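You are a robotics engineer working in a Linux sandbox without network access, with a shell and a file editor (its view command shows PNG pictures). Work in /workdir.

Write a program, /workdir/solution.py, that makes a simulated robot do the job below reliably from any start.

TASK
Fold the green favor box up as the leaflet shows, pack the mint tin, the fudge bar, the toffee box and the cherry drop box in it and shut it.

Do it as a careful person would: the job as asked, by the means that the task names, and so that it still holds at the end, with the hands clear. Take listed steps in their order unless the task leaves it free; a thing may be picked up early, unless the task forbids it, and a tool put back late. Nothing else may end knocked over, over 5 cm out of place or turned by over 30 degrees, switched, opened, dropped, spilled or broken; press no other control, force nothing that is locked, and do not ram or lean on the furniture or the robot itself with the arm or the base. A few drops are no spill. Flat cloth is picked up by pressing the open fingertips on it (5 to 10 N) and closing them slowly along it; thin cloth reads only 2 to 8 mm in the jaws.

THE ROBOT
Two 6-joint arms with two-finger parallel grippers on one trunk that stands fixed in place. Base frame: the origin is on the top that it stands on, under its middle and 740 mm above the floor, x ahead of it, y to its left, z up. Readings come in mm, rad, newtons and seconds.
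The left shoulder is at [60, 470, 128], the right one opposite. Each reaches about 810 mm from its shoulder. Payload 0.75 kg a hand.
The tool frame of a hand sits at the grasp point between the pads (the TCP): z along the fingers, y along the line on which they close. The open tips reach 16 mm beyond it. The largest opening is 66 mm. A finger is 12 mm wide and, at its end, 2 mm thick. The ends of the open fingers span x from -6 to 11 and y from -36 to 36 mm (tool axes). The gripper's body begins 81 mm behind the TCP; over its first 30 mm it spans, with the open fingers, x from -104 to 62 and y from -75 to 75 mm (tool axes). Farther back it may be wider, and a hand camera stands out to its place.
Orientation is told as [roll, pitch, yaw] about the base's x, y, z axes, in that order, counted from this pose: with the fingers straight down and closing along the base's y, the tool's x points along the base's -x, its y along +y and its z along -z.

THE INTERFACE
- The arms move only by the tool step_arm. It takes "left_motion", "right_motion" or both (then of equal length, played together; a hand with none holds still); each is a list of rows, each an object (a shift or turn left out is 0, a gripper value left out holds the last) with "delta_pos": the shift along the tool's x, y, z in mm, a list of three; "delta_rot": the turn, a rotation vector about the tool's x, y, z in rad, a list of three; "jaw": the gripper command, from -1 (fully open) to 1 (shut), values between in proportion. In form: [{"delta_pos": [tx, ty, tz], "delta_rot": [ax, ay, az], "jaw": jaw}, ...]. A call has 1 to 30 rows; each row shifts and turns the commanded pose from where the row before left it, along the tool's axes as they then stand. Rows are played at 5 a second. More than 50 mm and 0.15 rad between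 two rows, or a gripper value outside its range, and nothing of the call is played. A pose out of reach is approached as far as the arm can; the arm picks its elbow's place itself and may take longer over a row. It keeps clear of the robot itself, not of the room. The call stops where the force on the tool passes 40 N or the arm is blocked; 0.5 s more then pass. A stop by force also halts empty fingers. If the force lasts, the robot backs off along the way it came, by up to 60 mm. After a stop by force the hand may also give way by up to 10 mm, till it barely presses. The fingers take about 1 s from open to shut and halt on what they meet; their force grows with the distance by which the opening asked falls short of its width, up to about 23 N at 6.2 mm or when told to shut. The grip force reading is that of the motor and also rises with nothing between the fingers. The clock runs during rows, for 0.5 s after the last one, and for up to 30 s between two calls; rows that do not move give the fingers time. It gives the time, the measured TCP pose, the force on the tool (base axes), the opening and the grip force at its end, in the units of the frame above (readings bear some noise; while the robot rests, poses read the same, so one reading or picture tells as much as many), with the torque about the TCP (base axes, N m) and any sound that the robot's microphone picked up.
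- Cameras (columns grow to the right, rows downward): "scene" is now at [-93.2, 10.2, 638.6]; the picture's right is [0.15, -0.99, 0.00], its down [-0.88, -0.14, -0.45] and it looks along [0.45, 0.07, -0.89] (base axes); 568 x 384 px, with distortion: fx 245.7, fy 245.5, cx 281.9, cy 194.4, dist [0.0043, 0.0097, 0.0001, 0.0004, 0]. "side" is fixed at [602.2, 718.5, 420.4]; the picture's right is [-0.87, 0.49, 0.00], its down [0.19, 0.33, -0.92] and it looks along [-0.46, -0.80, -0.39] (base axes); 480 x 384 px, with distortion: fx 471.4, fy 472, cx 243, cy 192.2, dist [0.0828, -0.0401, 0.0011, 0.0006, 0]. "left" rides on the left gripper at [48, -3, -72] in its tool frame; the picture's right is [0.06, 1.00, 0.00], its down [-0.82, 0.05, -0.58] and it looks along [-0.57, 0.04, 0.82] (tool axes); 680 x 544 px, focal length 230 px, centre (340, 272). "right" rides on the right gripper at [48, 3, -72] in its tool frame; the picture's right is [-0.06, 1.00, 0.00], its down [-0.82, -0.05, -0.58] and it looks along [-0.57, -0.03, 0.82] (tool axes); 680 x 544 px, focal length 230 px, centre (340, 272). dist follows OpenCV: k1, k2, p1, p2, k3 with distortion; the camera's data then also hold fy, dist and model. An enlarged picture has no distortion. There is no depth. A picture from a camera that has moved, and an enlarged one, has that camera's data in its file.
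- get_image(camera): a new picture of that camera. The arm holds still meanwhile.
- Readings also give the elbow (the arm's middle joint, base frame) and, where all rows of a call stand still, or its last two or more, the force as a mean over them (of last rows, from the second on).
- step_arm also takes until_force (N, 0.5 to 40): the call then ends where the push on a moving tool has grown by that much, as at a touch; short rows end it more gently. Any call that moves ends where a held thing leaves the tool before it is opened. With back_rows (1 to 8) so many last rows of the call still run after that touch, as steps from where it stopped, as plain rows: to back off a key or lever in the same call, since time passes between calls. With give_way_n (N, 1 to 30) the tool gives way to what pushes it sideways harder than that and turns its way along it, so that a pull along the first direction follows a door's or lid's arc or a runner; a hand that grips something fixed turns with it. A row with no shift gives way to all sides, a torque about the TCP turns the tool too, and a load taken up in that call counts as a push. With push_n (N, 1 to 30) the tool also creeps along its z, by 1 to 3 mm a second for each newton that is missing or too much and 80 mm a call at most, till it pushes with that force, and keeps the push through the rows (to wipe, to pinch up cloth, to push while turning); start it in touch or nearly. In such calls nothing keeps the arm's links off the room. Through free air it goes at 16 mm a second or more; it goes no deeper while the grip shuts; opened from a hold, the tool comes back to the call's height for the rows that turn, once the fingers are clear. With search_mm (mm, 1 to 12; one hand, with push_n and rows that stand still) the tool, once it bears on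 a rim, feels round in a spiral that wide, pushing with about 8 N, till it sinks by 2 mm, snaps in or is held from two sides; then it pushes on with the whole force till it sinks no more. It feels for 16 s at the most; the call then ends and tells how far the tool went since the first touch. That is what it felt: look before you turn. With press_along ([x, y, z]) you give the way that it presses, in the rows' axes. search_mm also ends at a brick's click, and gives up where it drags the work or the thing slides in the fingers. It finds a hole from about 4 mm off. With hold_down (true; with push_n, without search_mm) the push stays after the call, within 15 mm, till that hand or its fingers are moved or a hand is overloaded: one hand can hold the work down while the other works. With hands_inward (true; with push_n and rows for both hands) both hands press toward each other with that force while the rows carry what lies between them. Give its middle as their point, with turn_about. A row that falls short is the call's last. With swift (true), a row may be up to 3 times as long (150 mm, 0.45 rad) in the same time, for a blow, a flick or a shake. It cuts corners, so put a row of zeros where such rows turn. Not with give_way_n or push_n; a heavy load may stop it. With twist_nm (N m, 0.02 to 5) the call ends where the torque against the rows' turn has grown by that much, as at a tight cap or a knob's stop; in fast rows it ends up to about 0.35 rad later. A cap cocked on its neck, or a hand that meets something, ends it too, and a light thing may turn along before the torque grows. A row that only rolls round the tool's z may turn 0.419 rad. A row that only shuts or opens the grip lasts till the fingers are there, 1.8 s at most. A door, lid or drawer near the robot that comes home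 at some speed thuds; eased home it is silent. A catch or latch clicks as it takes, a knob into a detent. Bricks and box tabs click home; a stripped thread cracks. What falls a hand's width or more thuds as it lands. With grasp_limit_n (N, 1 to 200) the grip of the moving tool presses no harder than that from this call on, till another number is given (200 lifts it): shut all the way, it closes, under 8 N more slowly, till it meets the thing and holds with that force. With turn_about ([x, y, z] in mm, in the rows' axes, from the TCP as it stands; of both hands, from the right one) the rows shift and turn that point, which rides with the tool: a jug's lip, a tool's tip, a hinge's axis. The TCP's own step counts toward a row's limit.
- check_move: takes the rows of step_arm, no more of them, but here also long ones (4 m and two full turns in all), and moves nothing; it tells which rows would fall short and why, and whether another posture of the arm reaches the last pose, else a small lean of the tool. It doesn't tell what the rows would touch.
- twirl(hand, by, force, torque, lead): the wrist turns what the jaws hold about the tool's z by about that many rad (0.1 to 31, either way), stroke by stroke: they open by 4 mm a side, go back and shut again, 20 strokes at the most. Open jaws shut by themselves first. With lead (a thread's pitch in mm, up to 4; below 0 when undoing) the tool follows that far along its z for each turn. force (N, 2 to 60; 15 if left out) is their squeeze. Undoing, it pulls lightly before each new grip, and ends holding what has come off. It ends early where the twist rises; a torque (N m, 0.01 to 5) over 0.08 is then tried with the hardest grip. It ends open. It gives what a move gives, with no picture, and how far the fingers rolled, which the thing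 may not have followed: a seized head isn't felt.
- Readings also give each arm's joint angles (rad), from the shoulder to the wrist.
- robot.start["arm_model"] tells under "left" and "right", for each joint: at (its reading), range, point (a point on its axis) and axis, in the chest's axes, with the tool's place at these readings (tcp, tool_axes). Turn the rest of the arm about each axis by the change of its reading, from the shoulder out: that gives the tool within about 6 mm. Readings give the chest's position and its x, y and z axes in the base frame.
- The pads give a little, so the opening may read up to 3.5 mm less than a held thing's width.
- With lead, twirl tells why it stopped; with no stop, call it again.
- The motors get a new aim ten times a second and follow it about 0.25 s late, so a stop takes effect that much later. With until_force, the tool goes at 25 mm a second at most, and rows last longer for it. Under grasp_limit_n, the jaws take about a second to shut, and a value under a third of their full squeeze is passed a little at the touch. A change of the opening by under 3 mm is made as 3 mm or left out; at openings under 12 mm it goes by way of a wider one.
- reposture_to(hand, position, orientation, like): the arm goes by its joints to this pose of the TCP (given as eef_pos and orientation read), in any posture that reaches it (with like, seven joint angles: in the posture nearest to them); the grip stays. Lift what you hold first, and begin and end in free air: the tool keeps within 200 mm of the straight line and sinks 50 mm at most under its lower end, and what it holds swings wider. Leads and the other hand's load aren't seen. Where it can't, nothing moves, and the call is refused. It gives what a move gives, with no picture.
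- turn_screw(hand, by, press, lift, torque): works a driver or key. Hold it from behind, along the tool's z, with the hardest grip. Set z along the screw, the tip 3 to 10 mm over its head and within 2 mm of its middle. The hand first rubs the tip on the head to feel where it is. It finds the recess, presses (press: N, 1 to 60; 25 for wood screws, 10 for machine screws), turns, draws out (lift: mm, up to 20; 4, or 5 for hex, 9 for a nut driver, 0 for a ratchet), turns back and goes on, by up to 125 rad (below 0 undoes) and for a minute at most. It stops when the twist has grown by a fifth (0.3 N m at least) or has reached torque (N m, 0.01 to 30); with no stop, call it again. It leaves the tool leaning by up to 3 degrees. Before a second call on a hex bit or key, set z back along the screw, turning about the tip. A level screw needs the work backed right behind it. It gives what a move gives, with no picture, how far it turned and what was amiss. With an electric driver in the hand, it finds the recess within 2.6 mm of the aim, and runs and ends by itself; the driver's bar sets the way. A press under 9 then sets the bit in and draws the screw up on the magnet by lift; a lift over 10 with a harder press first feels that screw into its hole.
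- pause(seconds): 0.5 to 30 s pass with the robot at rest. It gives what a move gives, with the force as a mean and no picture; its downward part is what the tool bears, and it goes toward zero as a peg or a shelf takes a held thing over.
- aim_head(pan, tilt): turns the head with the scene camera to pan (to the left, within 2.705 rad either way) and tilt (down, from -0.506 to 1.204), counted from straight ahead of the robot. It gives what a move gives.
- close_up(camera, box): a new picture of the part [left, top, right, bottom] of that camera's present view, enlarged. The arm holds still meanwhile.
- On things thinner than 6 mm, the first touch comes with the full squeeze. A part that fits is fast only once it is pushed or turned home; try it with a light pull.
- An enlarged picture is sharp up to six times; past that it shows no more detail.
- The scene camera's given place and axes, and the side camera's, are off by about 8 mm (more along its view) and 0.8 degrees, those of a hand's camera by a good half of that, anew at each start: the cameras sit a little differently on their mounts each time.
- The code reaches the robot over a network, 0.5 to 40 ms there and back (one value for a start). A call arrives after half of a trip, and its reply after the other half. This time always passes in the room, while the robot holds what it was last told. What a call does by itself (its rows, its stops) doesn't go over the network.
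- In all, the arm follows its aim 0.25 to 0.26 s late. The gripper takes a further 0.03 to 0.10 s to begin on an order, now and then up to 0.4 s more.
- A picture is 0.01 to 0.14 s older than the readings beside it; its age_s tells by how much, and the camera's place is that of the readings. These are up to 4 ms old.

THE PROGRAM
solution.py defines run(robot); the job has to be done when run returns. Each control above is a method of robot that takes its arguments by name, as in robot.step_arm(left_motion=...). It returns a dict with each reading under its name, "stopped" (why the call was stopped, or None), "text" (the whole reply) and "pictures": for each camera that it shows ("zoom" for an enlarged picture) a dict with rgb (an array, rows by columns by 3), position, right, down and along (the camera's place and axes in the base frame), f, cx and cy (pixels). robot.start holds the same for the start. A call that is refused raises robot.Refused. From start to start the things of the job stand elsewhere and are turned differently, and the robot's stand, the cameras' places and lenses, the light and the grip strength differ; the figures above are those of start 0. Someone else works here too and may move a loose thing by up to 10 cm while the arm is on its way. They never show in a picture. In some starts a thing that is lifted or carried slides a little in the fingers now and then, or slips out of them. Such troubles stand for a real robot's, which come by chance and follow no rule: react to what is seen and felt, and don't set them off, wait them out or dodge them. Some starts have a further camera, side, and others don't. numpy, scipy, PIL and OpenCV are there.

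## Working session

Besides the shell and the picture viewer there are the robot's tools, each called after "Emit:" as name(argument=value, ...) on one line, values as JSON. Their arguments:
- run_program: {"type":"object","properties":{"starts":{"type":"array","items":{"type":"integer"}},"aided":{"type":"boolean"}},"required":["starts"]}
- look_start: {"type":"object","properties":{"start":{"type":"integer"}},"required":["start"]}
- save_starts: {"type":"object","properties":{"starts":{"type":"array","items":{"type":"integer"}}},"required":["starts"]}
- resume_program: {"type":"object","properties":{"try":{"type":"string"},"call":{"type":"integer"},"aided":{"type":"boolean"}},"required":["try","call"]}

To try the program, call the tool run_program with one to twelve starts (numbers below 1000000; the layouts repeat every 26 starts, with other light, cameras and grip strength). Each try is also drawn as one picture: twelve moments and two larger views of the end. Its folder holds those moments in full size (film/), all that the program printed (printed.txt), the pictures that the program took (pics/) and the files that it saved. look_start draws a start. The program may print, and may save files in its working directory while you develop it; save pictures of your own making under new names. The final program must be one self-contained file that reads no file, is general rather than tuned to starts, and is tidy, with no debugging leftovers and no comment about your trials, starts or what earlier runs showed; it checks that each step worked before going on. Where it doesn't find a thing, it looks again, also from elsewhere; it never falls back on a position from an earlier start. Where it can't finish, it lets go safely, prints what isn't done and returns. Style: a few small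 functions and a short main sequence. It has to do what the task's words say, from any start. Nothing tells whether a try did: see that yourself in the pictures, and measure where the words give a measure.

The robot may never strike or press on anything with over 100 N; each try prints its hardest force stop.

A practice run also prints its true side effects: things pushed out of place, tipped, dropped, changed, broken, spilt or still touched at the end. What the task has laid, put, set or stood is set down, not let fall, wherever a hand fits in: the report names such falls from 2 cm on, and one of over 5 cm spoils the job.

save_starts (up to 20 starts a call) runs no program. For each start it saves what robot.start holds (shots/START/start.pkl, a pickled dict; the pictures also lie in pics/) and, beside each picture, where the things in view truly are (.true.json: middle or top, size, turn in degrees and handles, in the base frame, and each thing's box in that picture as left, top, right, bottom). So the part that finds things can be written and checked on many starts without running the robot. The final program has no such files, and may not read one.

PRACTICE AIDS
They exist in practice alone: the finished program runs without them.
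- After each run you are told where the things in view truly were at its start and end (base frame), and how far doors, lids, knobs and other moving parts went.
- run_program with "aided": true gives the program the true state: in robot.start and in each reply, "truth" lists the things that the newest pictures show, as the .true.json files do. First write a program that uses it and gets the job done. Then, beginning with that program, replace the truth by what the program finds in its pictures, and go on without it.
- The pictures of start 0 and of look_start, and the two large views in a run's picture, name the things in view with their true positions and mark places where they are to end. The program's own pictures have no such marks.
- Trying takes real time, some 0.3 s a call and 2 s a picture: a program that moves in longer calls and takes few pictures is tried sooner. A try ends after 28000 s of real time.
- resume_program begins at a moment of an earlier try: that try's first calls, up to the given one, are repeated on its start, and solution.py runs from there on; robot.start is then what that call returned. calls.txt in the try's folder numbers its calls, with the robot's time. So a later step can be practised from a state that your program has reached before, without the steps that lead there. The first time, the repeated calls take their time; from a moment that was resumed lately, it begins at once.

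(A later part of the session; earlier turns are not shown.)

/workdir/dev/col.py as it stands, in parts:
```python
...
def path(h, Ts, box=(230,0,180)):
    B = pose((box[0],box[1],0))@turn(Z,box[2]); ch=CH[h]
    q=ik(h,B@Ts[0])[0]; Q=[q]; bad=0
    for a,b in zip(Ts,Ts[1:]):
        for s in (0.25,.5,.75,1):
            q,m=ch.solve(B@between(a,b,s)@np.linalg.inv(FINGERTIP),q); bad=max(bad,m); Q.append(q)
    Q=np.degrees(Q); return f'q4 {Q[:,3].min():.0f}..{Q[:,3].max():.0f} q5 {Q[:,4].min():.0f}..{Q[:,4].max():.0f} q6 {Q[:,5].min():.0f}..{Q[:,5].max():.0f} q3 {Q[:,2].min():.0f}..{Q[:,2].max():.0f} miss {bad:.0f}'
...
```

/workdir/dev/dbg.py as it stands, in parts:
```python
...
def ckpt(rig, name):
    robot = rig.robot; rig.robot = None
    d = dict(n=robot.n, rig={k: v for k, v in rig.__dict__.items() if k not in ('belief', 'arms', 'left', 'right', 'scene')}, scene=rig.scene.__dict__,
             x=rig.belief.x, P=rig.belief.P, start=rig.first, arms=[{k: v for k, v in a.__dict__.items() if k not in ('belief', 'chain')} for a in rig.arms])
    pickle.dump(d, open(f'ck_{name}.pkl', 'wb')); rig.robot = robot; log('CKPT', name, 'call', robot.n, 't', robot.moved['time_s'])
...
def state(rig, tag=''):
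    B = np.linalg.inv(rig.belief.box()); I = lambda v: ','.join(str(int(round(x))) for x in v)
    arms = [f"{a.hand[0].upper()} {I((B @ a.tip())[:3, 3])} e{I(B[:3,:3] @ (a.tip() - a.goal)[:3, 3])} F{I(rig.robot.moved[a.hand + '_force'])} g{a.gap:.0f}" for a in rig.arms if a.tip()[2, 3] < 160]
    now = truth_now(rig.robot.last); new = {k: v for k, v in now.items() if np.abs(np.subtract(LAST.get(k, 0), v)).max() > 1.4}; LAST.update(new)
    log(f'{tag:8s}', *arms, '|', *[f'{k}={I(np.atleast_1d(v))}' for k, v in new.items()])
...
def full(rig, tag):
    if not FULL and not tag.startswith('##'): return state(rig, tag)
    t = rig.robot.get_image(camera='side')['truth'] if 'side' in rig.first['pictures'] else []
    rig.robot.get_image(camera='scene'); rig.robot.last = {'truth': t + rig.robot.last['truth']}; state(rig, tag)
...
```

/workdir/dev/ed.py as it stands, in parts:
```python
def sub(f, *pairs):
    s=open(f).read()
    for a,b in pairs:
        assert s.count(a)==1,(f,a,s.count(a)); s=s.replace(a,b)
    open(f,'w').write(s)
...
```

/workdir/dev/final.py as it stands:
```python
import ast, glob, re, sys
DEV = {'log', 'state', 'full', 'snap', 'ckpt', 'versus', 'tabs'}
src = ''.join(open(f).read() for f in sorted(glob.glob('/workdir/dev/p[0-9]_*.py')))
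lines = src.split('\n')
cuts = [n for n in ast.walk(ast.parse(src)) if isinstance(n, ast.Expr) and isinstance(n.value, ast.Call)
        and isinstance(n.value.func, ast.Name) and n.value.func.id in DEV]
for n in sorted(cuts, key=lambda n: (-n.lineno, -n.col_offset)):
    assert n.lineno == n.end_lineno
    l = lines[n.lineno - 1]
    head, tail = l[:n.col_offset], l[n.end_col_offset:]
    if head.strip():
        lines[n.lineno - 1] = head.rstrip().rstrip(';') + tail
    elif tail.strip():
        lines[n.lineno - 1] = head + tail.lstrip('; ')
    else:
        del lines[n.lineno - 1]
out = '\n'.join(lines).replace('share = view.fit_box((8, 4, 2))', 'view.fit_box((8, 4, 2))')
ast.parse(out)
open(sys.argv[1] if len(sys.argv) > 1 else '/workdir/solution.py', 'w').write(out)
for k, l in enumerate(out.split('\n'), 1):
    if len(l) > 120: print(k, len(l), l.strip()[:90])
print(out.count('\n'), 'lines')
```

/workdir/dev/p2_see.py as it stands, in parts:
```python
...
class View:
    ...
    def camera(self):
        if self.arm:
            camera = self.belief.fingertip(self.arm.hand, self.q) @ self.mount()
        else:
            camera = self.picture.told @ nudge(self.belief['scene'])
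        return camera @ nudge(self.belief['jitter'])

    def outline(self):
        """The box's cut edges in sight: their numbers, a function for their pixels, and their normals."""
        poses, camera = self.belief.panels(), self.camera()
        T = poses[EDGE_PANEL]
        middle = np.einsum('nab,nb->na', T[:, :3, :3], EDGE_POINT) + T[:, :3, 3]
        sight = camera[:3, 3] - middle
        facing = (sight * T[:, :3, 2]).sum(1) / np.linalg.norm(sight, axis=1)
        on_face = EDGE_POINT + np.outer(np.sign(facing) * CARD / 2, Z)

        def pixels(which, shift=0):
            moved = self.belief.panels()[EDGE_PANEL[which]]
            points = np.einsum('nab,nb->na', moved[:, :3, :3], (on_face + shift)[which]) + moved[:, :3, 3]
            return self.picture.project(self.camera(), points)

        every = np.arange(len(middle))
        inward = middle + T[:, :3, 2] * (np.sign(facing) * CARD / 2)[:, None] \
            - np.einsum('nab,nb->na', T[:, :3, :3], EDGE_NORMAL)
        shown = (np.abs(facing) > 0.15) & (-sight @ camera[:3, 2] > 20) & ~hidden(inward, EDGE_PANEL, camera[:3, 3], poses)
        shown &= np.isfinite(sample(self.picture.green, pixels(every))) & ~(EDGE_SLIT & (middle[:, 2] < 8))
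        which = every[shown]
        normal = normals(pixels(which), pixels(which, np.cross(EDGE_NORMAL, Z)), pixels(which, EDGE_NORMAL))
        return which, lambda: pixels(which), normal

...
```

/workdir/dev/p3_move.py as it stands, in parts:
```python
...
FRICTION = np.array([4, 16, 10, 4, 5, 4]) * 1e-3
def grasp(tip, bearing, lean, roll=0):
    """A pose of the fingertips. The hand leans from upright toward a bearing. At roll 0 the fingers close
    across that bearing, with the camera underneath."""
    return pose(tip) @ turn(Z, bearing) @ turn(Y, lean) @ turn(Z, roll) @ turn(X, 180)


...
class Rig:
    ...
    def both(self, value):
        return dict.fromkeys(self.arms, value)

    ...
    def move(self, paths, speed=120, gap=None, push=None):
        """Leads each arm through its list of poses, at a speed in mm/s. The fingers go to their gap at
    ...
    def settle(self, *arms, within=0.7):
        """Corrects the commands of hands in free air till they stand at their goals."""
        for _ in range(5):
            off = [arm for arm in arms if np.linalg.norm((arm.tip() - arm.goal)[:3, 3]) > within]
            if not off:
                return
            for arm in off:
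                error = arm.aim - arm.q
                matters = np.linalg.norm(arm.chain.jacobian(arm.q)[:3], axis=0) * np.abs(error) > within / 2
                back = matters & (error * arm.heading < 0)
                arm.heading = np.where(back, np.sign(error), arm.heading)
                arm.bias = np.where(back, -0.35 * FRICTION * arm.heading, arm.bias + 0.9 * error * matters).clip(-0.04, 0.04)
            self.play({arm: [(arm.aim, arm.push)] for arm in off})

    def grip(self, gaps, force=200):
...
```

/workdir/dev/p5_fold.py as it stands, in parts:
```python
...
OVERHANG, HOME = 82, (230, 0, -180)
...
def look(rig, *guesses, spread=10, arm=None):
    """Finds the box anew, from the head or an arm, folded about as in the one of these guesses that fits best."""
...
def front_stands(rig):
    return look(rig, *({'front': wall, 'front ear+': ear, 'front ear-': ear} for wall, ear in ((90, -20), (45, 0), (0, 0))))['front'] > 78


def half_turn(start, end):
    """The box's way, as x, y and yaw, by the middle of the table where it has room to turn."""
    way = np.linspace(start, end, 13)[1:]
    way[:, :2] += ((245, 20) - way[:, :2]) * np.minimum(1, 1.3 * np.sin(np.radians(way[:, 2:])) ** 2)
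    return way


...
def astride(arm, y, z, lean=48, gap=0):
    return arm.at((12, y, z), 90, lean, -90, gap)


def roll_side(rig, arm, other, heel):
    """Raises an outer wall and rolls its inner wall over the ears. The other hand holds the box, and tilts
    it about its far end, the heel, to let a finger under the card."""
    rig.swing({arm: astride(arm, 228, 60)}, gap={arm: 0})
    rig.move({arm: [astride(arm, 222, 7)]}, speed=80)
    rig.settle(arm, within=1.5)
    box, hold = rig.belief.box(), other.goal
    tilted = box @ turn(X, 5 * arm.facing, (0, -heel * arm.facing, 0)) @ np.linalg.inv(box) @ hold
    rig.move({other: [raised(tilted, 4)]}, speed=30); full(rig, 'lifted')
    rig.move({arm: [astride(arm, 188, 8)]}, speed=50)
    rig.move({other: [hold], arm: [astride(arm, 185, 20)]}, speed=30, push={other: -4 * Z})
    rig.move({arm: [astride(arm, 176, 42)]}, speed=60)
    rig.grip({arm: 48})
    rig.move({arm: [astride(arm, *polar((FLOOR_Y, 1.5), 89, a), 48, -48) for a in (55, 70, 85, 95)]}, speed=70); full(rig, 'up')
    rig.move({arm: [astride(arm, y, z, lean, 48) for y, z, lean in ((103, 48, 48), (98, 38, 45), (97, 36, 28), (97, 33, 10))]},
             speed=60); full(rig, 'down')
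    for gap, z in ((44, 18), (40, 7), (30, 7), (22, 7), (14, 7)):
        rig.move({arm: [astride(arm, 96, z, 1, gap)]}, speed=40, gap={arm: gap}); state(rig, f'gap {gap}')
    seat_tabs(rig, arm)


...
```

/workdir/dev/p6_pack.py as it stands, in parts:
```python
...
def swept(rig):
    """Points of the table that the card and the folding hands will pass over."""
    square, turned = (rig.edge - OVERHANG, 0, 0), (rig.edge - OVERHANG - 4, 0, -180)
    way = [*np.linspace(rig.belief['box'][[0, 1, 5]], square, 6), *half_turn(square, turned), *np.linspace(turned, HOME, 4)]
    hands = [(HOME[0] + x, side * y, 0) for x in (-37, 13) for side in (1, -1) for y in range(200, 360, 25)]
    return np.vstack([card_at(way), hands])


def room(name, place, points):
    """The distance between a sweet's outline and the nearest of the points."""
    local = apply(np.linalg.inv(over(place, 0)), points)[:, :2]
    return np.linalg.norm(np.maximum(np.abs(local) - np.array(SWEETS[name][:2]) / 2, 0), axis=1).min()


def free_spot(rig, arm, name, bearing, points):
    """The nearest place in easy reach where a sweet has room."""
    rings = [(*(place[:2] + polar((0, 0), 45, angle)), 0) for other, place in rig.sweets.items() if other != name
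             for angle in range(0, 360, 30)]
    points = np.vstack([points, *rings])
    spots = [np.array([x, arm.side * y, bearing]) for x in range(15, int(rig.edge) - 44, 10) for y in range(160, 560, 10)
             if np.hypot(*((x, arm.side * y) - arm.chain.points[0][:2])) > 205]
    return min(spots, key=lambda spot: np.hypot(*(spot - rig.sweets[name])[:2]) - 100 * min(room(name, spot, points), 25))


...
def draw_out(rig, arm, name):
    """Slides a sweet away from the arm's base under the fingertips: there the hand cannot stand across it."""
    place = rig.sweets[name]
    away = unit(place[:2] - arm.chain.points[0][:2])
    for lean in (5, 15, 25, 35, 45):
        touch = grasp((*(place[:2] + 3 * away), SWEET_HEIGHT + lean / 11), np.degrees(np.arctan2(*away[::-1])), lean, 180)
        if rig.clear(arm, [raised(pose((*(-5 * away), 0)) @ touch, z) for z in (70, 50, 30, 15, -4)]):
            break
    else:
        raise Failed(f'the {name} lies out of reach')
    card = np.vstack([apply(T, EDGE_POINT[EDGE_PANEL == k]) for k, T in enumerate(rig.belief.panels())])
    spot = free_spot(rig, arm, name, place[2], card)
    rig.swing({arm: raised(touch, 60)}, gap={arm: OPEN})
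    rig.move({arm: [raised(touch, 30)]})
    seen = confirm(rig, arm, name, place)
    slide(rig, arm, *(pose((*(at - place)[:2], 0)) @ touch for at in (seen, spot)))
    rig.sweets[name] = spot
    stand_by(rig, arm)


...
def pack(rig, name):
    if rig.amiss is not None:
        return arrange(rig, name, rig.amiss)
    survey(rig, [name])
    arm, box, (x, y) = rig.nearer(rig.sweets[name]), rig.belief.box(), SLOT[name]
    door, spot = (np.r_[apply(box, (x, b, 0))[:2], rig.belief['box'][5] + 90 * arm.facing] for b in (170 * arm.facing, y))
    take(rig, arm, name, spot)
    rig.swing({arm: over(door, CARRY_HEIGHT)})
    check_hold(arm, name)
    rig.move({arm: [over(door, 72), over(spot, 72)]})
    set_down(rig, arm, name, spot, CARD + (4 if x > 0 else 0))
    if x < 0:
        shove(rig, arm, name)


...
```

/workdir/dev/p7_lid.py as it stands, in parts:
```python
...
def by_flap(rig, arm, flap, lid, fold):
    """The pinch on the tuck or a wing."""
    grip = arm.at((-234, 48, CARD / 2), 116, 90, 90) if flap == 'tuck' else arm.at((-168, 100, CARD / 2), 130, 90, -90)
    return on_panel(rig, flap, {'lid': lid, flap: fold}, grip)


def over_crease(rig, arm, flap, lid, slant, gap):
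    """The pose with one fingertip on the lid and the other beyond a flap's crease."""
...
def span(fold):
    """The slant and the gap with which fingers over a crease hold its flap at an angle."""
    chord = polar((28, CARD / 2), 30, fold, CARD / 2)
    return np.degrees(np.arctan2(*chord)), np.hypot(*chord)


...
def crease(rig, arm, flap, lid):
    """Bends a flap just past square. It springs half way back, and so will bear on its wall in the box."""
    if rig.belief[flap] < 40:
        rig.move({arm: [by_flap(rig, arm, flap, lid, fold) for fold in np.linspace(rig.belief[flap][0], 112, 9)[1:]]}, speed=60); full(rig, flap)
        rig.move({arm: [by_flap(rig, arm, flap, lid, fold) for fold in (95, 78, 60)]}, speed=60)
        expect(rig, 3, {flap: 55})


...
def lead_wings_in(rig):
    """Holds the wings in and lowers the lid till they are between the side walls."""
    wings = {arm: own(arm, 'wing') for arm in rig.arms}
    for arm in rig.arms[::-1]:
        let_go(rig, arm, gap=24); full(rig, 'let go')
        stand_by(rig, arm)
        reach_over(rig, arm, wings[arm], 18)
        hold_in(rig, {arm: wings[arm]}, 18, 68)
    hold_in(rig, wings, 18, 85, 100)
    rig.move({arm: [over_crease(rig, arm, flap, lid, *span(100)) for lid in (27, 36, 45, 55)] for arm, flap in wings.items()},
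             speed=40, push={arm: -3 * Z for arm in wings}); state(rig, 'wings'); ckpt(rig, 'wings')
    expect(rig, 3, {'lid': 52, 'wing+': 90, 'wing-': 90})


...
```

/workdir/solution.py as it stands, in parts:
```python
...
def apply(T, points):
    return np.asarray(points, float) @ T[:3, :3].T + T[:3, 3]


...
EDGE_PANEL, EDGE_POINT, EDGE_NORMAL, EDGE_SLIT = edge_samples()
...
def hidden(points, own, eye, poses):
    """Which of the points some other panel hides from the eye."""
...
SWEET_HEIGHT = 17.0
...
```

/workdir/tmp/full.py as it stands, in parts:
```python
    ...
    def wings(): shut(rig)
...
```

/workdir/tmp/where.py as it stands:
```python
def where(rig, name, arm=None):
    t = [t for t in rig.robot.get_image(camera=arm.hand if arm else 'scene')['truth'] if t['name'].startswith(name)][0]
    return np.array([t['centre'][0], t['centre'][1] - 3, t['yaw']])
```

```bash
cd /workdir; cp -r dev /tmp/dev_bak4; cat dev/ed.py; python3 - <<'E'
import sys; sys.path.insert(0,'dev')
from ed import *
sub('dev/p2_see.py',
("""        shown = (np.abs(facing) > 0.15) & (-sight @ camera[:3, 2] > 20) & ~hidden(inward, EDGE_PANEL, camera[:3, 3], poses)
""","""        shown = (np.abs(facing) > 0.15) & (-sight @ camera[:3, 2] > 20)
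        shown &= ~hidden(inward, EDGE_PANEL, camera[:3, 3], poses)
"""))
sub('dev/p3_move.py',
("""                arm.bias = np.where(back, -0.35 * FRICTION * arm.heading, arm.bias + 0.9 * error * matters).clip(-0.04, 0.04)
""","""                bias = np.where(back, -0.35 * FRICTION * arm.heading, arm.bias + 0.9 * error * matters)
                arm.bias = bias.clip(-0.04, 0.04)
"""))
sub('dev/p5_fold.py',
("""    return look(rig, *({'front': wall, 'front ear+': ear, 'front ear-': ear} for wall, ear in ((90, -20), (45, 0), (0, 0))))['front'] > 78
""","""    guesses = ({'front': wall, 'front ear+': ear, 'front ear-': ear} for wall, ear in ((90, -20), (45, 0), (0, 0)))
    return look(rig, *guesses)['front'] > 78
"""),
("""    rig.move({arm: [astride(arm, y, z, lean, 48) for y, z, lean in ((103, 48, 48), (98, 38, 45), (97, 36, 28), (97, 33, 10))]},
             speed=60); full(rig, 'down')
""","""    way = (103, 48, 48), (98, 38, 45), (97, 36, 28), (97, 33, 10)
    rig.move({arm: [astride(arm, y, z, lean, 48) for y, z, lean in way]}, speed=60); full(rig, 'down')
"""))
sub('dev/p6_pack.py',
("""    way = [*np.linspace(rig.belief['box'][[0, 1, 5]], square, 6), *half_turn(square, turned), *np.linspace(turned, HOME, 4)]
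""","""    now = rig.belief['box'][[0, 1, 5]]
    way = [*np.linspace(now, square, 6), *half_turn(square, turned), *np.linspace(turned, HOME, 4)]
"""),
("""    spots = [np.array([x, arm.side * y, bearing]) for x in range(15, int(rig.edge) - 44, 10) for y in range(160, 560, 10)
             if np.hypot(*((x, arm.side * y) - arm.chain.points[0][:2])) > 205]
    return min(spots, key=lambda spot: np.hypot(*(spot - rig.sweets[name])[:2]) - 100 * min(room(name, spot, points), 25))
""","""    grid = [(x, arm.side * y) for x in range(15, int(rig.edge) - 44, 10) for y in range(160, 560, 10)]
    spots = [np.array([*at, bearing]) for at in grid if np.hypot(*(at - arm.chain.points[0][:2])) > 205]
    now = rig.sweets[name]
    return min(spots, key=lambda spot: np.hypot(*(spot - now)[:2]) - 100 * min(room(name, spot, points), 25))
"""),
("""    for lean in (5, 15, 25, 35, 45):
        touch = grasp((*(place[:2] + 3 * away), SWEET_HEIGHT + lean / 11), np.degrees(np.arctan2(*away[::-1])), lean, 180)
""","""    bearing = np.degrees(np.arctan2(away[1], away[0]))
    for lean in (5, 15, 25, 35, 45):
        touch = grasp((*(place[:2] + 3 * away), SWEET_HEIGHT + lean / 11), bearing, lean, 180)
"""),
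("""    door, spot = (np.r_[apply(box, (x, b, 0))[:2], rig.belief['box'][5] + 90 * arm.facing] for b in (170 * arm.facing, y))
""","""    bearing = rig.belief['box'][5] + 90 * arm.facing
    door, spot = (np.r_[apply(box, (x, b, 0))[:2], bearing] for b in (170 * arm.facing, y))
"""))
sub('dev/p7_lid.py',
("""        rig.move({arm: [by_flap(rig, arm, flap, lid, fold) for fold in np.linspace(rig.belief[flap][0], 112, 9)[1:]]}, speed=60); full(rig, flap)
""","""        folds = np.linspace(rig.belief[flap][0], 112, 9)[1:]
        rig.move({arm: [by_flap(rig, arm, flap, lid, fold) for fold in folds]}, speed=60); full(rig, flap)
"""),
("""    rig.move({arm: [over_crease(rig, arm, flap, lid, *span(100)) for lid in (27, 36, 45, 55)] for arm, flap in wings.items()},
             speed=40, push={arm: -3 * Z for arm in wings}); state(rig, 'wings'); ckpt(rig, 'wings')
""","""    rig.move({arm: [over_crease(rig, arm, wings[arm], lid, *span(100)) for lid in (27, 36, 45, 55)] for arm in wings},
             speed=40, push=rig.both(-3 * Z)); state(rig, 'wings'); ckpt(rig, 'wings')
"""))
E
python3 dev/final.py; python3 dev/undef.py solution.py
```

```text
def sub(f, *pairs):
    s=open(f).read()
    for a,b in pairs:
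        assert s.count(a)==1,(f,a,s.count(a)); s=s.replace(a,b)
    open(f,'w').write(s)
def part(f, a, b=None):
    s=open(f).read(); i=s.index(a); return s[i:s.index(b,i)] if b else s[i:]
1612 lines
undefined set()
unused ['run']
```

Emit:
run_program(starts=[26,27,28,29,30,31])

```text
start 26: the program ran to its end; ended at 769 s after 505 calls; force stops 0; side effects: none; picture: runs/063_start26/film.png
truly, at the start (base frame, mm): green favor box middle [226.0, 27.0, 2.0], turned 99.0 degrees; mint tin middle [181.0, -317.0, 9.0], turned -153.0 degrees; green favor box inside top [222.0, 26.0, 3.0], turned 99.0 degrees; fudge bar middle [175.0, -209.0, 9.0], turned -44.0 degrees; toffee box middle [221.0, 351.0, 9.0], turned 131.0 degrees; cherry drop box middle [89.0, 242.0, 9.0], turned -93.0 degrees; green favor box left front ear middle [322.0, -72.0, 2.0], turned to -0.0 degrees (shut 90.0, open 0.0); green favor box left outer wall middle [245.0, -92.0, 2.0], turned to -0.0 degrees (shut 90.0, open 0.0); green favor box left wall top middle [250.0, -121.0, 2.0], turned to 0.0 degrees (shut 90.0, open 0.0); green favor box left inner wall middle [254.0, -150.0, 2.0], turned to 0.0 degrees (shut 90.0, open 0.0); green favor box front wall middle [305.0, 40.0, 2.0], turned to 0.0 degrees (shut 90.0, open 0.0); green favor box right front ear middle [286.0, 152.0, 2.0], turned to -0.0 degrees (shut 90.0, open 0.0); green favor box left back ear middle [166.0, -98.0, 2.0], turned to 0.0 degrees (shut 90.0, open 0.0); green favor box right outer wall middle [207.0, 145.0, 2.0], turned to -0.0 degrees (shut 90.0, open 0.0); green favor box right wall top middle [202.0, 175.0, 2.0], turned to 0.0 degrees (shut 90.0, open 0.0); green favor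 box right inner wall middle [197.0, 204.0, 2.0], turned to 0.0 degrees (shut 90.0, open 0.0)
truly, at the end (base frame, mm): green favor box middle [244.0, 3.0, 2.0], turned -94.0 degrees; mint tin middle [273.0, -42.0, 12.0], turned -94.0 degrees; green favor box inside top [248.0, 2.0, 3.0], turned -94.0 degrees; fudge bar middle [282.0, 39.0, 12.0], turned -94.0 degrees; toffee box middle [238.0, 45.0, 12.0], turned 87.0 degrees; cherry drop box middle [231.0, -31.0, 12.0], turned -93.0 degrees; green favor box left wall top middle [250.0, 93.0, 55.0], turned to 90.8 degrees (shut 90.0, open 0.0); green favor box right wall top middle [238.0, -87.0, 55.0], turned to 89.1 degrees (shut 90.0, open 0.0); green favor box left outer wall middle [250.0, 96.0, 28.0], turned to 89.5 degrees (shut 90.0, open 0.0); green favor box left back ear middle [280.0, 90.0, 26.0], turned to 89.5 degrees (shut 90.0, open 0.0); green favor box left inner wall middle [250.0, 89.0, 28.0], turned to 88.4 degrees (shut 90.0, open 0.0); green favor box left lid wing middle [250.0, 85.0, 33.0], turned to 88.8 degrees (shut 90.0, open 0.0); green favor box right back ear middle [268.0, -89.0, 26.0], turned to 89.5 degrees (shut 90.0, open 0.0); green favor box left front ear middle [219.0, 95.0, 27.0], turned to 89.5 degrees (shut 90.0, open 0.0); green favor box right outer wall middle [238.0, -91.0, 28.0], turned to 89.5 degrees (shut 90.0, open 0.0); green favor box right inner wall middle [238.0, -84.0, 29.0], turned to 90.1 degrees (shut 90.0, open 0.0)
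truly, parts that move: green favor box left front ear turns from 90 (shut) to 0 (open) degrees: -0 at the start, -14.6 to 153.5 on the way, 89.5 at the end; green favor box left outer wall turns from 90 (shut) to 0 (open) degrees: -0 at the start, -0 to 90.5 on the way, 89.5 at the end; green favor box left wall top turns from 90 (shut) to 0 (open) degrees: 0 at the start, 0 to 98.6 on the way, 90.8 at the end; green favor box left inner wall turns from 90 (shut) to 0 (open) degrees: 0 at the start, 0 to 108.3 on the way, 88.4 at the end; green favor box front wall turns from 90 (shut) to 0 (open) degrees: 0 at the start, 0 to 141.7 on the way, 89.1 at the end; green favor box right front ear turns from 90 (shut) to 0 (open) degrees: -0 at the start, -14.6 to 153 on the way, 89.5 at the end; green favor box left back ear turns from 90 (shut) to 0 (open) degrees: 0 at the start, -41.1 to 152 on the way, 89.5 at the end; green favor box right outer wall turns from 90 (shut) to 0 (open) degrees: -0 at the start, -0 to 90.5 on the way, 89.5 at the end
The box is folded, packed and shut.

start 27: the program ran to its end; ended at 817 s after 539 calls; force stops 0; side effects: none; picture: runs/063_start27/film.png
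truly, at the start (base frame, mm): green favor box middle [223.0, -14.0, 2.0], turned 79.0 degrees; mint tin middle [277.0, -246.0, 9.0], turned 25.0 degrees; green favor box inside top [219.0, -13.0, 3.0], turned 79.0 degrees; fudge bar middle [107.0, -317.0, 9.0], turned -98.0 degrees; toffee box middle [136.0, 320.0, 9.0], turned 153.0 degrees; cherry drop box middle [288.0, 280.0, 9.0], turned 132.0 degrees; green favor box left front ear middle [278.0, -140.0, 2.0], turned to -0.0 degrees (shut 90.0, open 0.0); green favor box right front ear middle [323.0, 82.0, 2.0], turned to -0.0 degrees (shut 90.0, open 0.0); green favor box right wall top middle [253.0, 133.0, 2.0], turned to 0.0 degrees (shut 90.0, open 0.0); green favor box left outer wall middle [199.0, -131.0, 2.0], turned to -0.0 degrees (shut 90.0, open 0.0); green favor box right inner wall middle [258.0, 162.0, 2.0], turned to 0.0 degrees (shut 90.0, open 0.0); green favor box right outer wall middle [247.0, 104.0, 2.0], turned to -0.0 degrees (shut 90.0, open 0.0); green favor box left wall top middle [193.0, -160.0, 2.0], turned to 0.0 degrees (shut 90.0, open 0.0); green favor box front wall middle [301.0, -29.0, 2.0], turned to 0.0 degrees (shut 90.0, open 0.0); green favor box left inner wall middle [187.0, -189.0, 2.0], turned to 0.0 degrees (shut 90.0, open 0.0); green favor box right back ear middle [168.0, 113.0, 2.0], turned to 0.0 degrees (shut 90.0, open 0.0)
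truly, at the end (base frame, mm): green favor box middle [236.0, -1.0, 2.0], turned -93.0 degrees; mint tin middle [266.0, -43.0, 12.0], turned 87.0 degrees; green favor box inside top [240.0, -2.0, 3.0], turned -93.0 degrees; fudge bar middle [273.0, 32.0, 12.0], turned -93.0 degrees; toffee box middle [228.0, 38.0, 12.0], turned 87.0 degrees; cherry drop box middle [223.0, -38.0, 12.0], turned 88.0 degrees; green favor box left wall top middle [241.0, 89.0, 55.0], turned to 87.7 degrees (shut 90.0, open 0.0); green favor box right wall top middle [232.0, -91.0, 55.0], turned to 86.6 degrees (shut 90.0, open 0.0); green favor box left outer wall middle [241.0, 92.0, 28.0], turned to 89.5 degrees (shut 90.0, open 0.0); green favor box right back ear middle [262.0, -93.0, 26.0], turned to 89.5 degrees (shut 90.0, open 0.0); green favor box left back ear middle [271.0, 87.0, 26.0], turned to 89.5 degrees (shut 90.0, open 0.0); green favor box right outer wall middle [232.0, -95.0, 28.0], turned to 89.5 degrees (shut 90.0, open 0.0); green favor box left inner wall middle [241.0, 85.0, 29.0], turned to 91.5 degrees (shut 90.0, open 0.0); green favor box left lid wing middle [241.0, 81.0, 33.0], turned to 88.8 degrees (shut 90.0, open 0.0); green favor box right inner wall middle [232.0, -88.0, 29.0], turned to 92.6 degrees (shut 90.0, open 0.0); green favor box right lid wing middle [232.0, -84.0, 33.0], turned to 88.8 degrees (shut 90.0, open 0.0)
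truly, parts that move: green favor box left front ear turns from 90 (shut) to 0 (open) degrees: -0 at the start, -25.2 to 152.2 on the way, 89.5 at the end; green favor box right front ear turns from 90 (shut) to 0 (open) degrees: -0 at the start, -25.2 to 153.7 on the way, 89.5 at the end; green favor box right wall top turns from 90 (shut) to 0 (open) degrees: 0 at the start, 0 to 98.2 on the way, 86.6 at the end; green favor box left outer wall turns from 90 (shut) to 0 (open) degrees: -0 at the start, -0 to 90.5 on the way, 89.5 at the end; green favor box right inner wall turns from 90 (shut) to 0 (open) degrees: 0 at the start, 0 to 110 on the way, 92.6 at the end; green favor box right outer wall turns from 90 (shut) to 0 (open) degrees: -0 at the start, -0 to 90.5 on the way, 89.5 at the end; green favor box left wall top turns from 90 (shut) to 0 (open) degrees: 0 at the start, 0 to 98.5 on the way, 87.7 at the end; green favor box front wall turns from 90 (shut) to 0 (open) degrees: 0 at the start, 0 to 145.3 on the way, 89.1 at the end
Trouble: the fudge bar lay too near the arm
Trouble: the toffee box lay too near the arm
The box is folded, packed and shut.

start 28: the program ran to its end; ended at 767 s after 494 calls; force stops 0; side effects: none; picture: runs/063_start28/film.png
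truly, at the start (base frame, mm): green favor box middle [178.0, 5.0, 2.0], turned 67.0 degrees; mint tin middle [254.0, -356.0, 9.0], turned 57.0 degrees; green favor box inside top [174.0, 6.0, 3.0], turned 67.0 degrees; fudge bar middle [26.0, -249.0, 9.0], turned 147.0 degrees; toffee box middle [162.0, 310.0, 9.0], turned 91.0 degrees; cherry drop box middle [306.0, 250.0, 9.0], turned 17.0 degrees; green favor box right front ear middle [295.0, 78.0, 2.0], turned to -0.0 degrees (shut 90.0, open 0.0); green favor box right inner wall middle [248.0, 170.0, 2.0], turned to 0.0 degrees (shut 90.0, open 0.0); green favor box right wall top middle [236.0, 143.0, 2.0], turned to 0.0 degrees (shut 90.0, open 0.0); green favor box right outer wall middle [225.0, 115.0, 2.0], turned to -0.0 degrees (shut 90.0, open 0.0); green favor box left front ear middle [207.0, -130.0, 2.0], turned to -0.0 degrees (shut 90.0, open 0.0); green favor box front wall middle [252.0, -26.0, 2.0], turned to 0.0 degrees (shut 90.0, open 0.0); green favor box right back ear middle [149.0, 140.0, 2.0], turned to 0.0 degrees (shut 90.0, open 0.0); green favor box left outer wall middle [131.0, -106.0, 2.0], turned to -0.0 degrees (shut 90.0, open 0.0); green favor box left wall top middle [119.0, -133.0, 2.0], turned to 0.0 degrees (shut 90.0, open 0.0); green favor box left inner wall middle [108.0, -160.0, 2.0], turned to 0.0 degrees (shut 90.0, open 0.0)
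truly, at the end (base frame, mm): green favor box middle [242.0, 3.0, 2.0], turned -95.0 degrees; mint tin middle [270.0, -39.0, 12.0], turned 85.0 degrees; green favor box inside top [246.0, 3.0, 3.0], turned -95.0 degrees; fudge bar middle [280.0, 39.0, 12.0], turned 85.0 degrees; toffee box middle [235.0, 46.0, 12.0], turned 85.0 degrees; cherry drop box middle [229.0, -33.0, 12.0], turned 86.0 degrees; green favor box left wall top middle [249.0, 93.0, 55.0], turned to 90.5 degrees (shut 90.0, open 0.0); green favor box right wall top middle [234.0, -87.0, 55.0], turned to 90.0 degrees (shut 90.0, open 0.0); green favor box left outer wall middle [249.0, 96.0, 28.0], turned to 89.5 degrees (shut 90.0, open 0.0); green favor box right back ear middle [264.0, -89.0, 26.0], turned to 89.5 degrees (shut 90.0, open 0.0); green favor box left back ear middle [279.0, 91.0, 26.0], turned to 89.5 degrees (shut 90.0, open 0.0); green favor box right outer wall middle [234.0, -90.0, 28.0], turned to 89.5 degrees (shut 90.0, open 0.0); green favor box left inner wall middle [249.0, 89.0, 28.0], turned to 88.7 degrees (shut 90.0, open 0.0); green favor box left lid wing middle [248.0, 85.0, 33.0], turned to 88.8 degrees (shut 90.0, open 0.0); green favor box left front ear middle [218.0, 96.0, 27.0], turned to 89.5 degrees (shut 90.0, open 0.0); green favor box right inner wall middle [235.0, -83.0, 29.0], turned to 89.2 degrees (shut 90.0, open 0.0)
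truly, parts that move: green favor box right front ear turns from 90 (shut) to 0 (open) degrees: -0 at the start, -55.4 to 156.9 on the way, 89.5 at the end; green favor box right inner wall turns from 90 (shut) to 0 (open) degrees: 0 at the start, 0 to 110 on the way, 89.2 at the end; green favor box right wall top turns from 90 (shut) to 0 (open) degrees: 0 at the start, 0 to 99.2 on the way, 90 at the end; green favor box right outer wall turns from 90 (shut) to 0 (open) degrees: -0 at the start, -0 to 90.5 on the way, 89.5 at the end; green favor box left front ear turns from 90 (shut) to 0 (open) degrees: -0 at the start, -55.4 to 153.1 on the way, 89.5 at the end; green favor box front wall turns from 90 (shut) to 0 (open) degrees: 0 at the start, 0 to 153.9 on the way, 89 at the end; green favor box right back ear turns from 90 (shut) to 0 (open) degrees: 0 at the start, -69.2 to 152.3 on the way, 89.5 at the end; green favor box left outer wall turns from 90 (shut) to 0 (open) degrees: -0 at the start, -0 to 90.5 on the way, 89.5 at the end
The box is folded, packed and shut.

start 29: the program ran to its end; ended at 771 s after 501 calls; force stops 0; side effects: none; picture: runs/063_start29/film.png
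truly, at the start (base frame, mm): green favor box middle [242.0, -32.0, 2.0], turned 100.0 degrees; mint tin middle [195.0, -305.0, 9.0], turned -110.0 degrees; green favor box inside top [238.0, -33.0, 3.0], turned 100.0 degrees; fudge bar middle [255.0, -413.0, 9.0], turned 9.0 degrees; toffee box middle [164.0, 260.0, 9.0], turned -3.0 degrees; cherry drop box middle [268.0, 266.0, 9.0], turned 169.0 degrees; green favor box right front ear middle [300.0, 94.0, 2.0], turned to -0.0 degrees (shut 90.0, open 0.0); green favor box left front ear middle [339.0, -130.0, 2.0], turned to -0.0 degrees (shut 90.0, open 0.0); green favor box left inner wall middle [273.0, -208.0, 2.0], turned to 0.0 degrees (shut 90.0, open 0.0); green favor box left wall top middle [268.0, -179.0, 2.0], turned to 0.0 degrees (shut 90.0, open 0.0); green favor box left outer wall middle [262.0, -150.0, 2.0], turned to -0.0 degrees (shut 90.0, open 0.0); green favor box front wall middle [321.0, -18.0, 2.0], turned to 0.0 degrees (shut 90.0, open 0.0); green favor box right outer wall middle [221.0, 86.0, 2.0], turned to -0.0 degrees (shut 90.0, open 0.0); green favor box right wall top middle [216.0, 116.0, 2.0], turned to 0.0 degrees (shut 90.0, open 0.0); green favor box right inner wall middle [211.0, 145.0, 2.0], turned to 0.0 degrees (shut 90.0, open 0.0); green favor box left back ear middle [183.0, -157.0, 2.0], turned to 0.0 degrees (shut 90.0, open 0.0)
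truly, at the end (base frame, mm): green favor box middle [244.0, -2.0, 2.0], turned -92.0 degrees; mint tin middle [275.0, -44.0, 12.0], turned -92.0 degrees; green favor box inside top [248.0, -2.0, 3.0], turned -92.0 degrees; fudge bar middle [280.0, 35.0, 12.0], turned 88.0 degrees; toffee box middle [237.0, 40.0, 12.0], turned -92.0 degrees; cherry drop box middle [232.0, -37.0, 12.0], turned -92.0 degrees; green favor box left wall top middle [248.0, 88.0, 55.0], turned to 88.9 degrees (shut 90.0, open 0.0); green favor box right wall top middle [241.0, -92.0, 55.0], turned to 88.7 degrees (shut 90.0, open 0.0); green favor box left outer wall middle [248.0, 91.0, 28.0], turned to 89.5 degrees (shut 90.0, open 0.0); green favor box right back ear middle [271.0, -93.0, 26.0], turned to 89.5 degrees (shut 90.0, open 0.0); green favor box left back ear middle [278.0, 87.0, 26.0], turned to 89.5 degrees (shut 90.0, open 0.0); green favor box right outer wall middle [241.0, -96.0, 28.0], turned to 89.5 degrees (shut 90.0, open 0.0); green favor box left inner wall middle [248.0, 84.0, 29.0], turned to 90.3 degrees (shut 90.0, open 0.0); green favor box left lid wing middle [248.0, 80.0, 33.0], turned to 88.8 degrees (shut 90.0, open 0.0); green favor box right inner wall middle [241.0, -88.0, 29.0], turned to 90.6 degrees (shut 90.0, open 0.0); green favor box right lid wing middle [241.0, -85.0, 33.0], turned to 88.8 degrees (shut 90.0, open 0.0)
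truly, parts that move: green favor box right front ear turns from 90 (shut) to 0 (open) degrees: -0 at the start, -18.9 to 153.7 on the way, 89.5 at the end; green favor box left front ear turns from 90 (shut) to 0 (open) degrees: -0 at the start, -18.9 to 154.4 on the way, 89.5 at the end; green favor box left inner wall turns from 90 (shut) to 0 (open) degrees: 0 at the start, 0 to 109.8 on the way, 90.3 at the end; green favor box left wall top turns from 90 (shut) to 0 (open) degrees: 0 at the start, 0 to 98.4 on the way, 88.9 at the end; green favor box left outer wall turns from 90 (shut) to 0 (open) degrees: -0 at the start, -0 to 90.5 on the way, 89.5 at the end; green favor box front wall turns from 90 (shut) to 0 (open) degrees: 0 at the start, 0 to 143 on the way, 89 at the end; green favor box right outer wall turns from 90 (shut) to 0 (open) degrees: -0 at the start, -0 to 90.5 on the way, 89.5 at the end; green favor box right wall top turns from 90 (shut) to 0 (open) degrees: 0 at the start, 0 to 98.9 on the way, 88.7 at the end
The box is folded, packed and shut.

start 30: the program ran to its end; ended at 770 s after 498 calls; force stops 0; side effects: none; picture: runs/063_start30/film.png
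truly, at the start (base frame, mm): green favor box middle [177.0, -7.0, 2.0], turned 73.0 degrees; mint tin middle [242.0, -267.0, 9.0], turned 24.0 degrees; green favor box inside top [173.0, -6.0, 3.0], turned 73.0 degrees; fudge bar middle [23.0, -182.0, 9.0], turned -178.0 degrees; toffee box middle [217.0, 301.0, 9.0], turned 11.0 degrees; cherry drop box middle [102.0, 346.0, 9.0], turned 11.0 degrees; green favor box right front ear middle [285.0, 79.0, 2.0], turned to -0.0 degrees (shut 90.0, open 0.0); green favor box right inner wall middle [228.0, 165.0, 2.0], turned to 0.0 degrees (shut 90.0, open 0.0); green favor box front wall middle [254.0, -30.0, 2.0], turned to 0.0 degrees (shut 90.0, open 0.0); green favor box right wall top middle [220.0, 137.0, 2.0], turned to 0.0 degrees (shut 90.0, open 0.0); green favor box left front ear middle [220.0, -138.0, 2.0], turned to -0.0 degrees (shut 90.0, open 0.0); green favor box right outer wall middle [211.0, 108.0, 2.0], turned to -0.0 degrees (shut 90.0, open 0.0); green favor box left outer wall middle [143.0, -122.0, 2.0], turned to -0.0 degrees (shut 90.0, open 0.0); green favor box left wall top middle [134.0, -150.0, 2.0], turned to 0.0 degrees (shut 90.0, open 0.0); green favor box left inner wall middle [126.0, -178.0, 2.0], turned to 0.0 degrees (shut 90.0, open 0.0); green favor box right back ear middle [133.0, 125.0, 2.0], turned to 0.0 degrees (shut 90.0, open 0.0)
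truly, at the end (base frame, mm): green favor box middle [244.0, 1.0, 2.0], turned -94.0 degrees; mint tin middle [272.0, -44.0, 12.0], turned 86.0 degrees; green favor box inside top [248.0, 0.0, 3.0], turned -94.0 degrees; fudge bar middle [281.0, 34.0, 12.0], turned 86.0 degrees; toffee box middle [238.0, 41.0, 12.0], turned 86.0 degrees; cherry drop box middle [230.0, -35.0, 12.0], turned 86.0 degrees; green favor box left wall top middle [251.0, 91.0, 55.0], turned to 90.6 degrees (shut 90.0, open 0.0); green favor box right wall top middle [237.0, -89.0, 55.0], turned to 90.0 degrees (shut 90.0, open 0.0); green favor box left outer wall middle [251.0, 94.0, 28.0], turned to 89.5 degrees (shut 90.0, open 0.0); green favor box left back ear middle [280.0, 88.0, 26.0], turned to 89.5 degrees (shut 90.0, open 0.0); green favor box left inner wall middle [250.0, 87.0, 28.0], turned to 88.6 degrees (shut 90.0, open 0.0); green favor box left lid wing middle [250.0, 83.0, 33.0], turned to 88.8 degrees (shut 90.0, open 0.0); green favor box right back ear middle [267.0, -91.0, 26.0], turned to 89.5 degrees (shut 90.0, open 0.0); green favor box left front ear middle [220.0, 93.0, 27.0], turned to 89.5 degrees (shut 90.0, open 0.0); green favor box right outer wall middle [237.0, -93.0, 28.0], turned to 89.5 degrees (shut 90.0, open 0.0); green favor box right inner wall middle [237.0, -86.0, 29.0], turned to 89.2 degrees (shut 90.0, open 0.0)
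truly, parts that move: green favor box right front ear turns from 90 (shut) to 0 (open) degrees: -0 at the start, -56.8 to 156.8 on the way, 89.5 at the end; green favor box right inner wall turns from 90 (shut) to 0 (open) degrees: 0 at the start, 0 to 107.2 on the way, 89.2 at the end; green favor box front wall turns from 90 (shut) to 0 (open) degrees: 0 at the start, 0 to 154.3 on the way, 89 at the end; green favor box right wall top turns from 90 (shut) to 0 (open) degrees: 0 at the start, 0 to 98.7 on the way, 90 at the end; green favor box left front ear turns from 90 (shut) to 0 (open) degrees: -0 at the start, -56.8 to 152 on the way, 89.5 at the end; green favor box right outer wall turns from 90 (shut) to 0 (open) degrees: -0 at the start, -0 to 90.5 on the way, 89.5 at the end; green favor box left outer wall turns from 90 (shut) to 0 (open) degrees: -0 at the start, -0.1 to 90.5 on the way, 89.5 at the end; green favor box left wall top turns from 90 (shut) to 0 (open) degrees: 0 at the start, 0 to 99.2 on the way, 90.6 at the end
Trouble: the mint tin is not where it was
Trouble: the cherry drop box lay too near the arm
The box is folded, packed and shut.

start 31: the program ran to its end; ended at 728 s after 471 calls; force stops 0; side effects: none; picture: runs/063_start31/film.png
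truly, at the start (base frame, mm): green favor box middle [274.0, 98.0, 2.0], turned 115.0 degrees; mint tin middle [182.0, -308.0, 9.0], turned 54.0 degrees; green favor box inside top [271.0, 96.0, 3.0], turned 115.0 degrees; fudge bar middle [301.0, -346.0, 9.0], turned -158.0 degrees; toffee box middle [295.0, 372.0, 9.0], turned -5.0 degrees; cherry drop box middle [77.0, 316.0, 9.0], turned 61.0 degrees; green favor box left wall top middle [338.0, -37.0, 2.0], turned to 0.0 degrees (shut 90.0, open 0.0); green favor box left inner wall middle [351.0, -64.0, 2.0], turned to 0.0 degrees (shut 90.0, open 0.0); green favor box left outer wall middle [326.0, -10.0, 2.0], turned to -0.0 degrees (shut 90.0, open 0.0); green favor box left front ear middle [394.0, 30.0, 2.0], turned to -0.0 degrees (shut 90.0, open 0.0); green favor box left back ear middle [251.0, -38.0, 2.0], turned to 0.0 degrees (shut 90.0, open 0.0); green favor box front wall middle [347.0, 133.0, 2.0], turned to 0.0 degrees (shut 90.0, open 0.0); green favor box left lid wing middle [173.0, -62.0, 2.0], turned to 0.0 degrees (shut 90.0, open 0.0); green favor box back wall middle [201.0, 64.0, 2.0], turned to -0.0 degrees (shut 90.0, open 0.0); green favor box right front ear middle [297.0, 235.0, 2.0], turned to -0.0 degrees (shut 90.0, open 0.0); green favor box lid middle [130.0, 30.0, 2.0], turned to -0.0 degrees (shut 90.0, open 0.0)
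truly, at the end (base frame, mm): green favor box middle [246.0, -3.0, 2.0], turned -96.0 degrees; mint tin middle [274.0, -48.0, 12.0], turned 84.0 degrees; green favor box inside top [250.0, -3.0, 3.0], turned -96.0 degrees; fudge bar middle [284.0, 31.0, 12.0], turned -96.0 degrees; toffee box middle [242.0, 38.0, 12.0], turned -95.0 degrees; cherry drop box middle [229.0, -37.0, 12.0], turned 84.0 degrees; green favor box right wall top middle [237.0, -93.0, 55.0], turned to 89.8 degrees (shut 90.0, open 0.0); green favor box left wall top middle [255.0, 87.0, 54.0], turned to 91.5 degrees (shut 90.0, open 0.0); green favor box right back ear middle [266.0, -96.0, 26.0], turned to 89.5 degrees (shut 90.0, open 0.0); green favor box right outer wall middle [236.0, -96.0, 28.0], turned to 89.5 degrees (shut 90.0, open 0.0); green favor box left outer wall middle [256.0, 90.0, 28.0], turned to 89.5 degrees (shut 90.0, open 0.0); green favor box left back ear middle [285.0, 84.0, 26.0], turned to 89.5 degrees (shut 90.0, open 0.0); green favor box right inner wall middle [237.0, -89.0, 29.0], turned to 89.4 degrees (shut 90.0, open 0.0); green favor box right lid wing middle [238.0, -85.0, 33.0], turned to 88.8 degrees (shut 90.0, open 0.0); green favor box left inner wall middle [255.0, 83.0, 28.0], turned to 87.7 degrees (shut 90.0, open 0.0); green favor box left lid wing middle [254.0, 79.0, 33.0], turned to 88.8 degrees (shut 90.0, open 0.0)
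truly, parts that move: green favor box left wall top turns from 90 (shut) to 0 (open) degrees: 0 at the start, 0 to 99.1 on the way, 91.5 at the end; green favor box left inner wall turns from 90 (shut) to 0 (open) degrees: 0 at the start, 0 to 109.3 on the way, 87.7 at the end; green favor box left outer wall turns from 90 (shut) to 0 (open) degrees: -0 at the start, -0 to 90.5 on the way, 89.5 at the end; green favor box left front ear turns from 90 (shut) to 0 (open) degrees: -0 at the start, -9.3 to 153.5 on the way, 89.5 at the end; green favor box left back ear turns from 90 (shut) to 0 (open) degrees: 0 at the start, -41.7 to 152.3 on the way, 89.5 at the end; green favor box front wall turns from 90 (shut) to 0 (open) degrees: 0 at the start, 0 to 139.1 on the way, 89 at the end; green favor box left lid wing turns from 90 (shut) to 0 (open) degrees: 0 at the start, -0.3 to 109.8 on the way, 88.8 at the end; green favor box back wall turns from 90 (shut) to 0 (open) degrees: -0 at the start, -0.2 to 159.7 on the way, 91.4 at the end
Trouble: the cherry drop box lay too near the arm
The box is folded, packed and shut.
```

View /workdir/runs/063_start26/film.png

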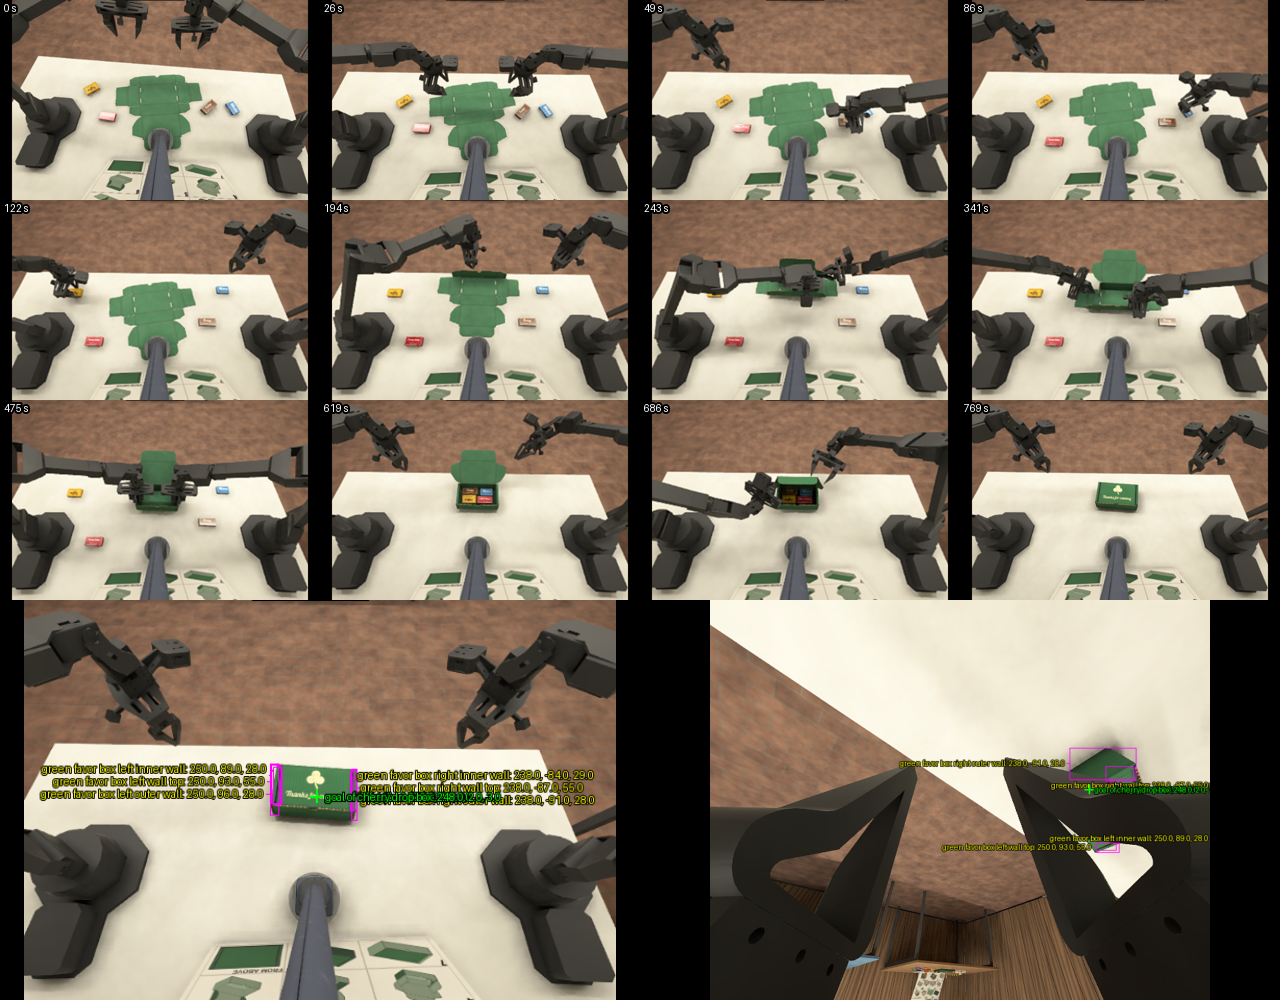

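```bash
cd /workdir; cp solution.py /tmp/final_v1.py; ls runs/063_start26 runs/063_start26/film; ls runs/063_start26/pics | tail -5
```

```text
runs/063_start26:
calls.txt
film
film.png
pics
printed.txt
solution.py

runs/063_start26/film:
00_0s.png
01_26s.png
02_49s.png
03_86s.png
04_122s.png
05_194s.png
06_243s.png
07_341s.png
08_475s.png
09_619s.png
10_686s.png
11_769s.png
481_zoom.png
551_zoom.json
551_zoom.png
554_left.json
554_left.png
```

```bash
cd /workdir; cat > dev/ends.py <<'E'
import sys, glob, cv2, numpy as np
ims=[]
for d in sorted(glob.glob('/workdir/runs/%03d_start*' % int(sys.argv[1]))):
    ps=sorted(glob.glob(d+'/pics/*.png'), key=lambda p:int(p.split('/')[-1].split('_')[0]))
    l=[p for p in ps if p.endswith('left.png')][-1]; z=[p for p in ps if p.endswith('zoom.png')]
    a=cv2.imread(l)[60:330,160:520]; a=(255*(a/255.)**.65).astype(np.uint8)
    b=cv2.imread(z[-1]); b=cv2.resize(b,(360,270)); b=(255*(b/255.)**.75).astype(np.uint8)
    cv2.putText(a,d.split('_')[-1],(4,18),0,.6,(0,0,255),2); ims.append(np.hstack([a,b]))
ims+= [0*ims[0]]*(len(ims)%2)
cv2.imwrite('/workdir/tmp/v.png', np.vstack([np.hstack(ims[i:i+2]) for i in range(0,len(ims),2)]))
E
python3 dev/ends.py 63
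```

```text
(no output)
```

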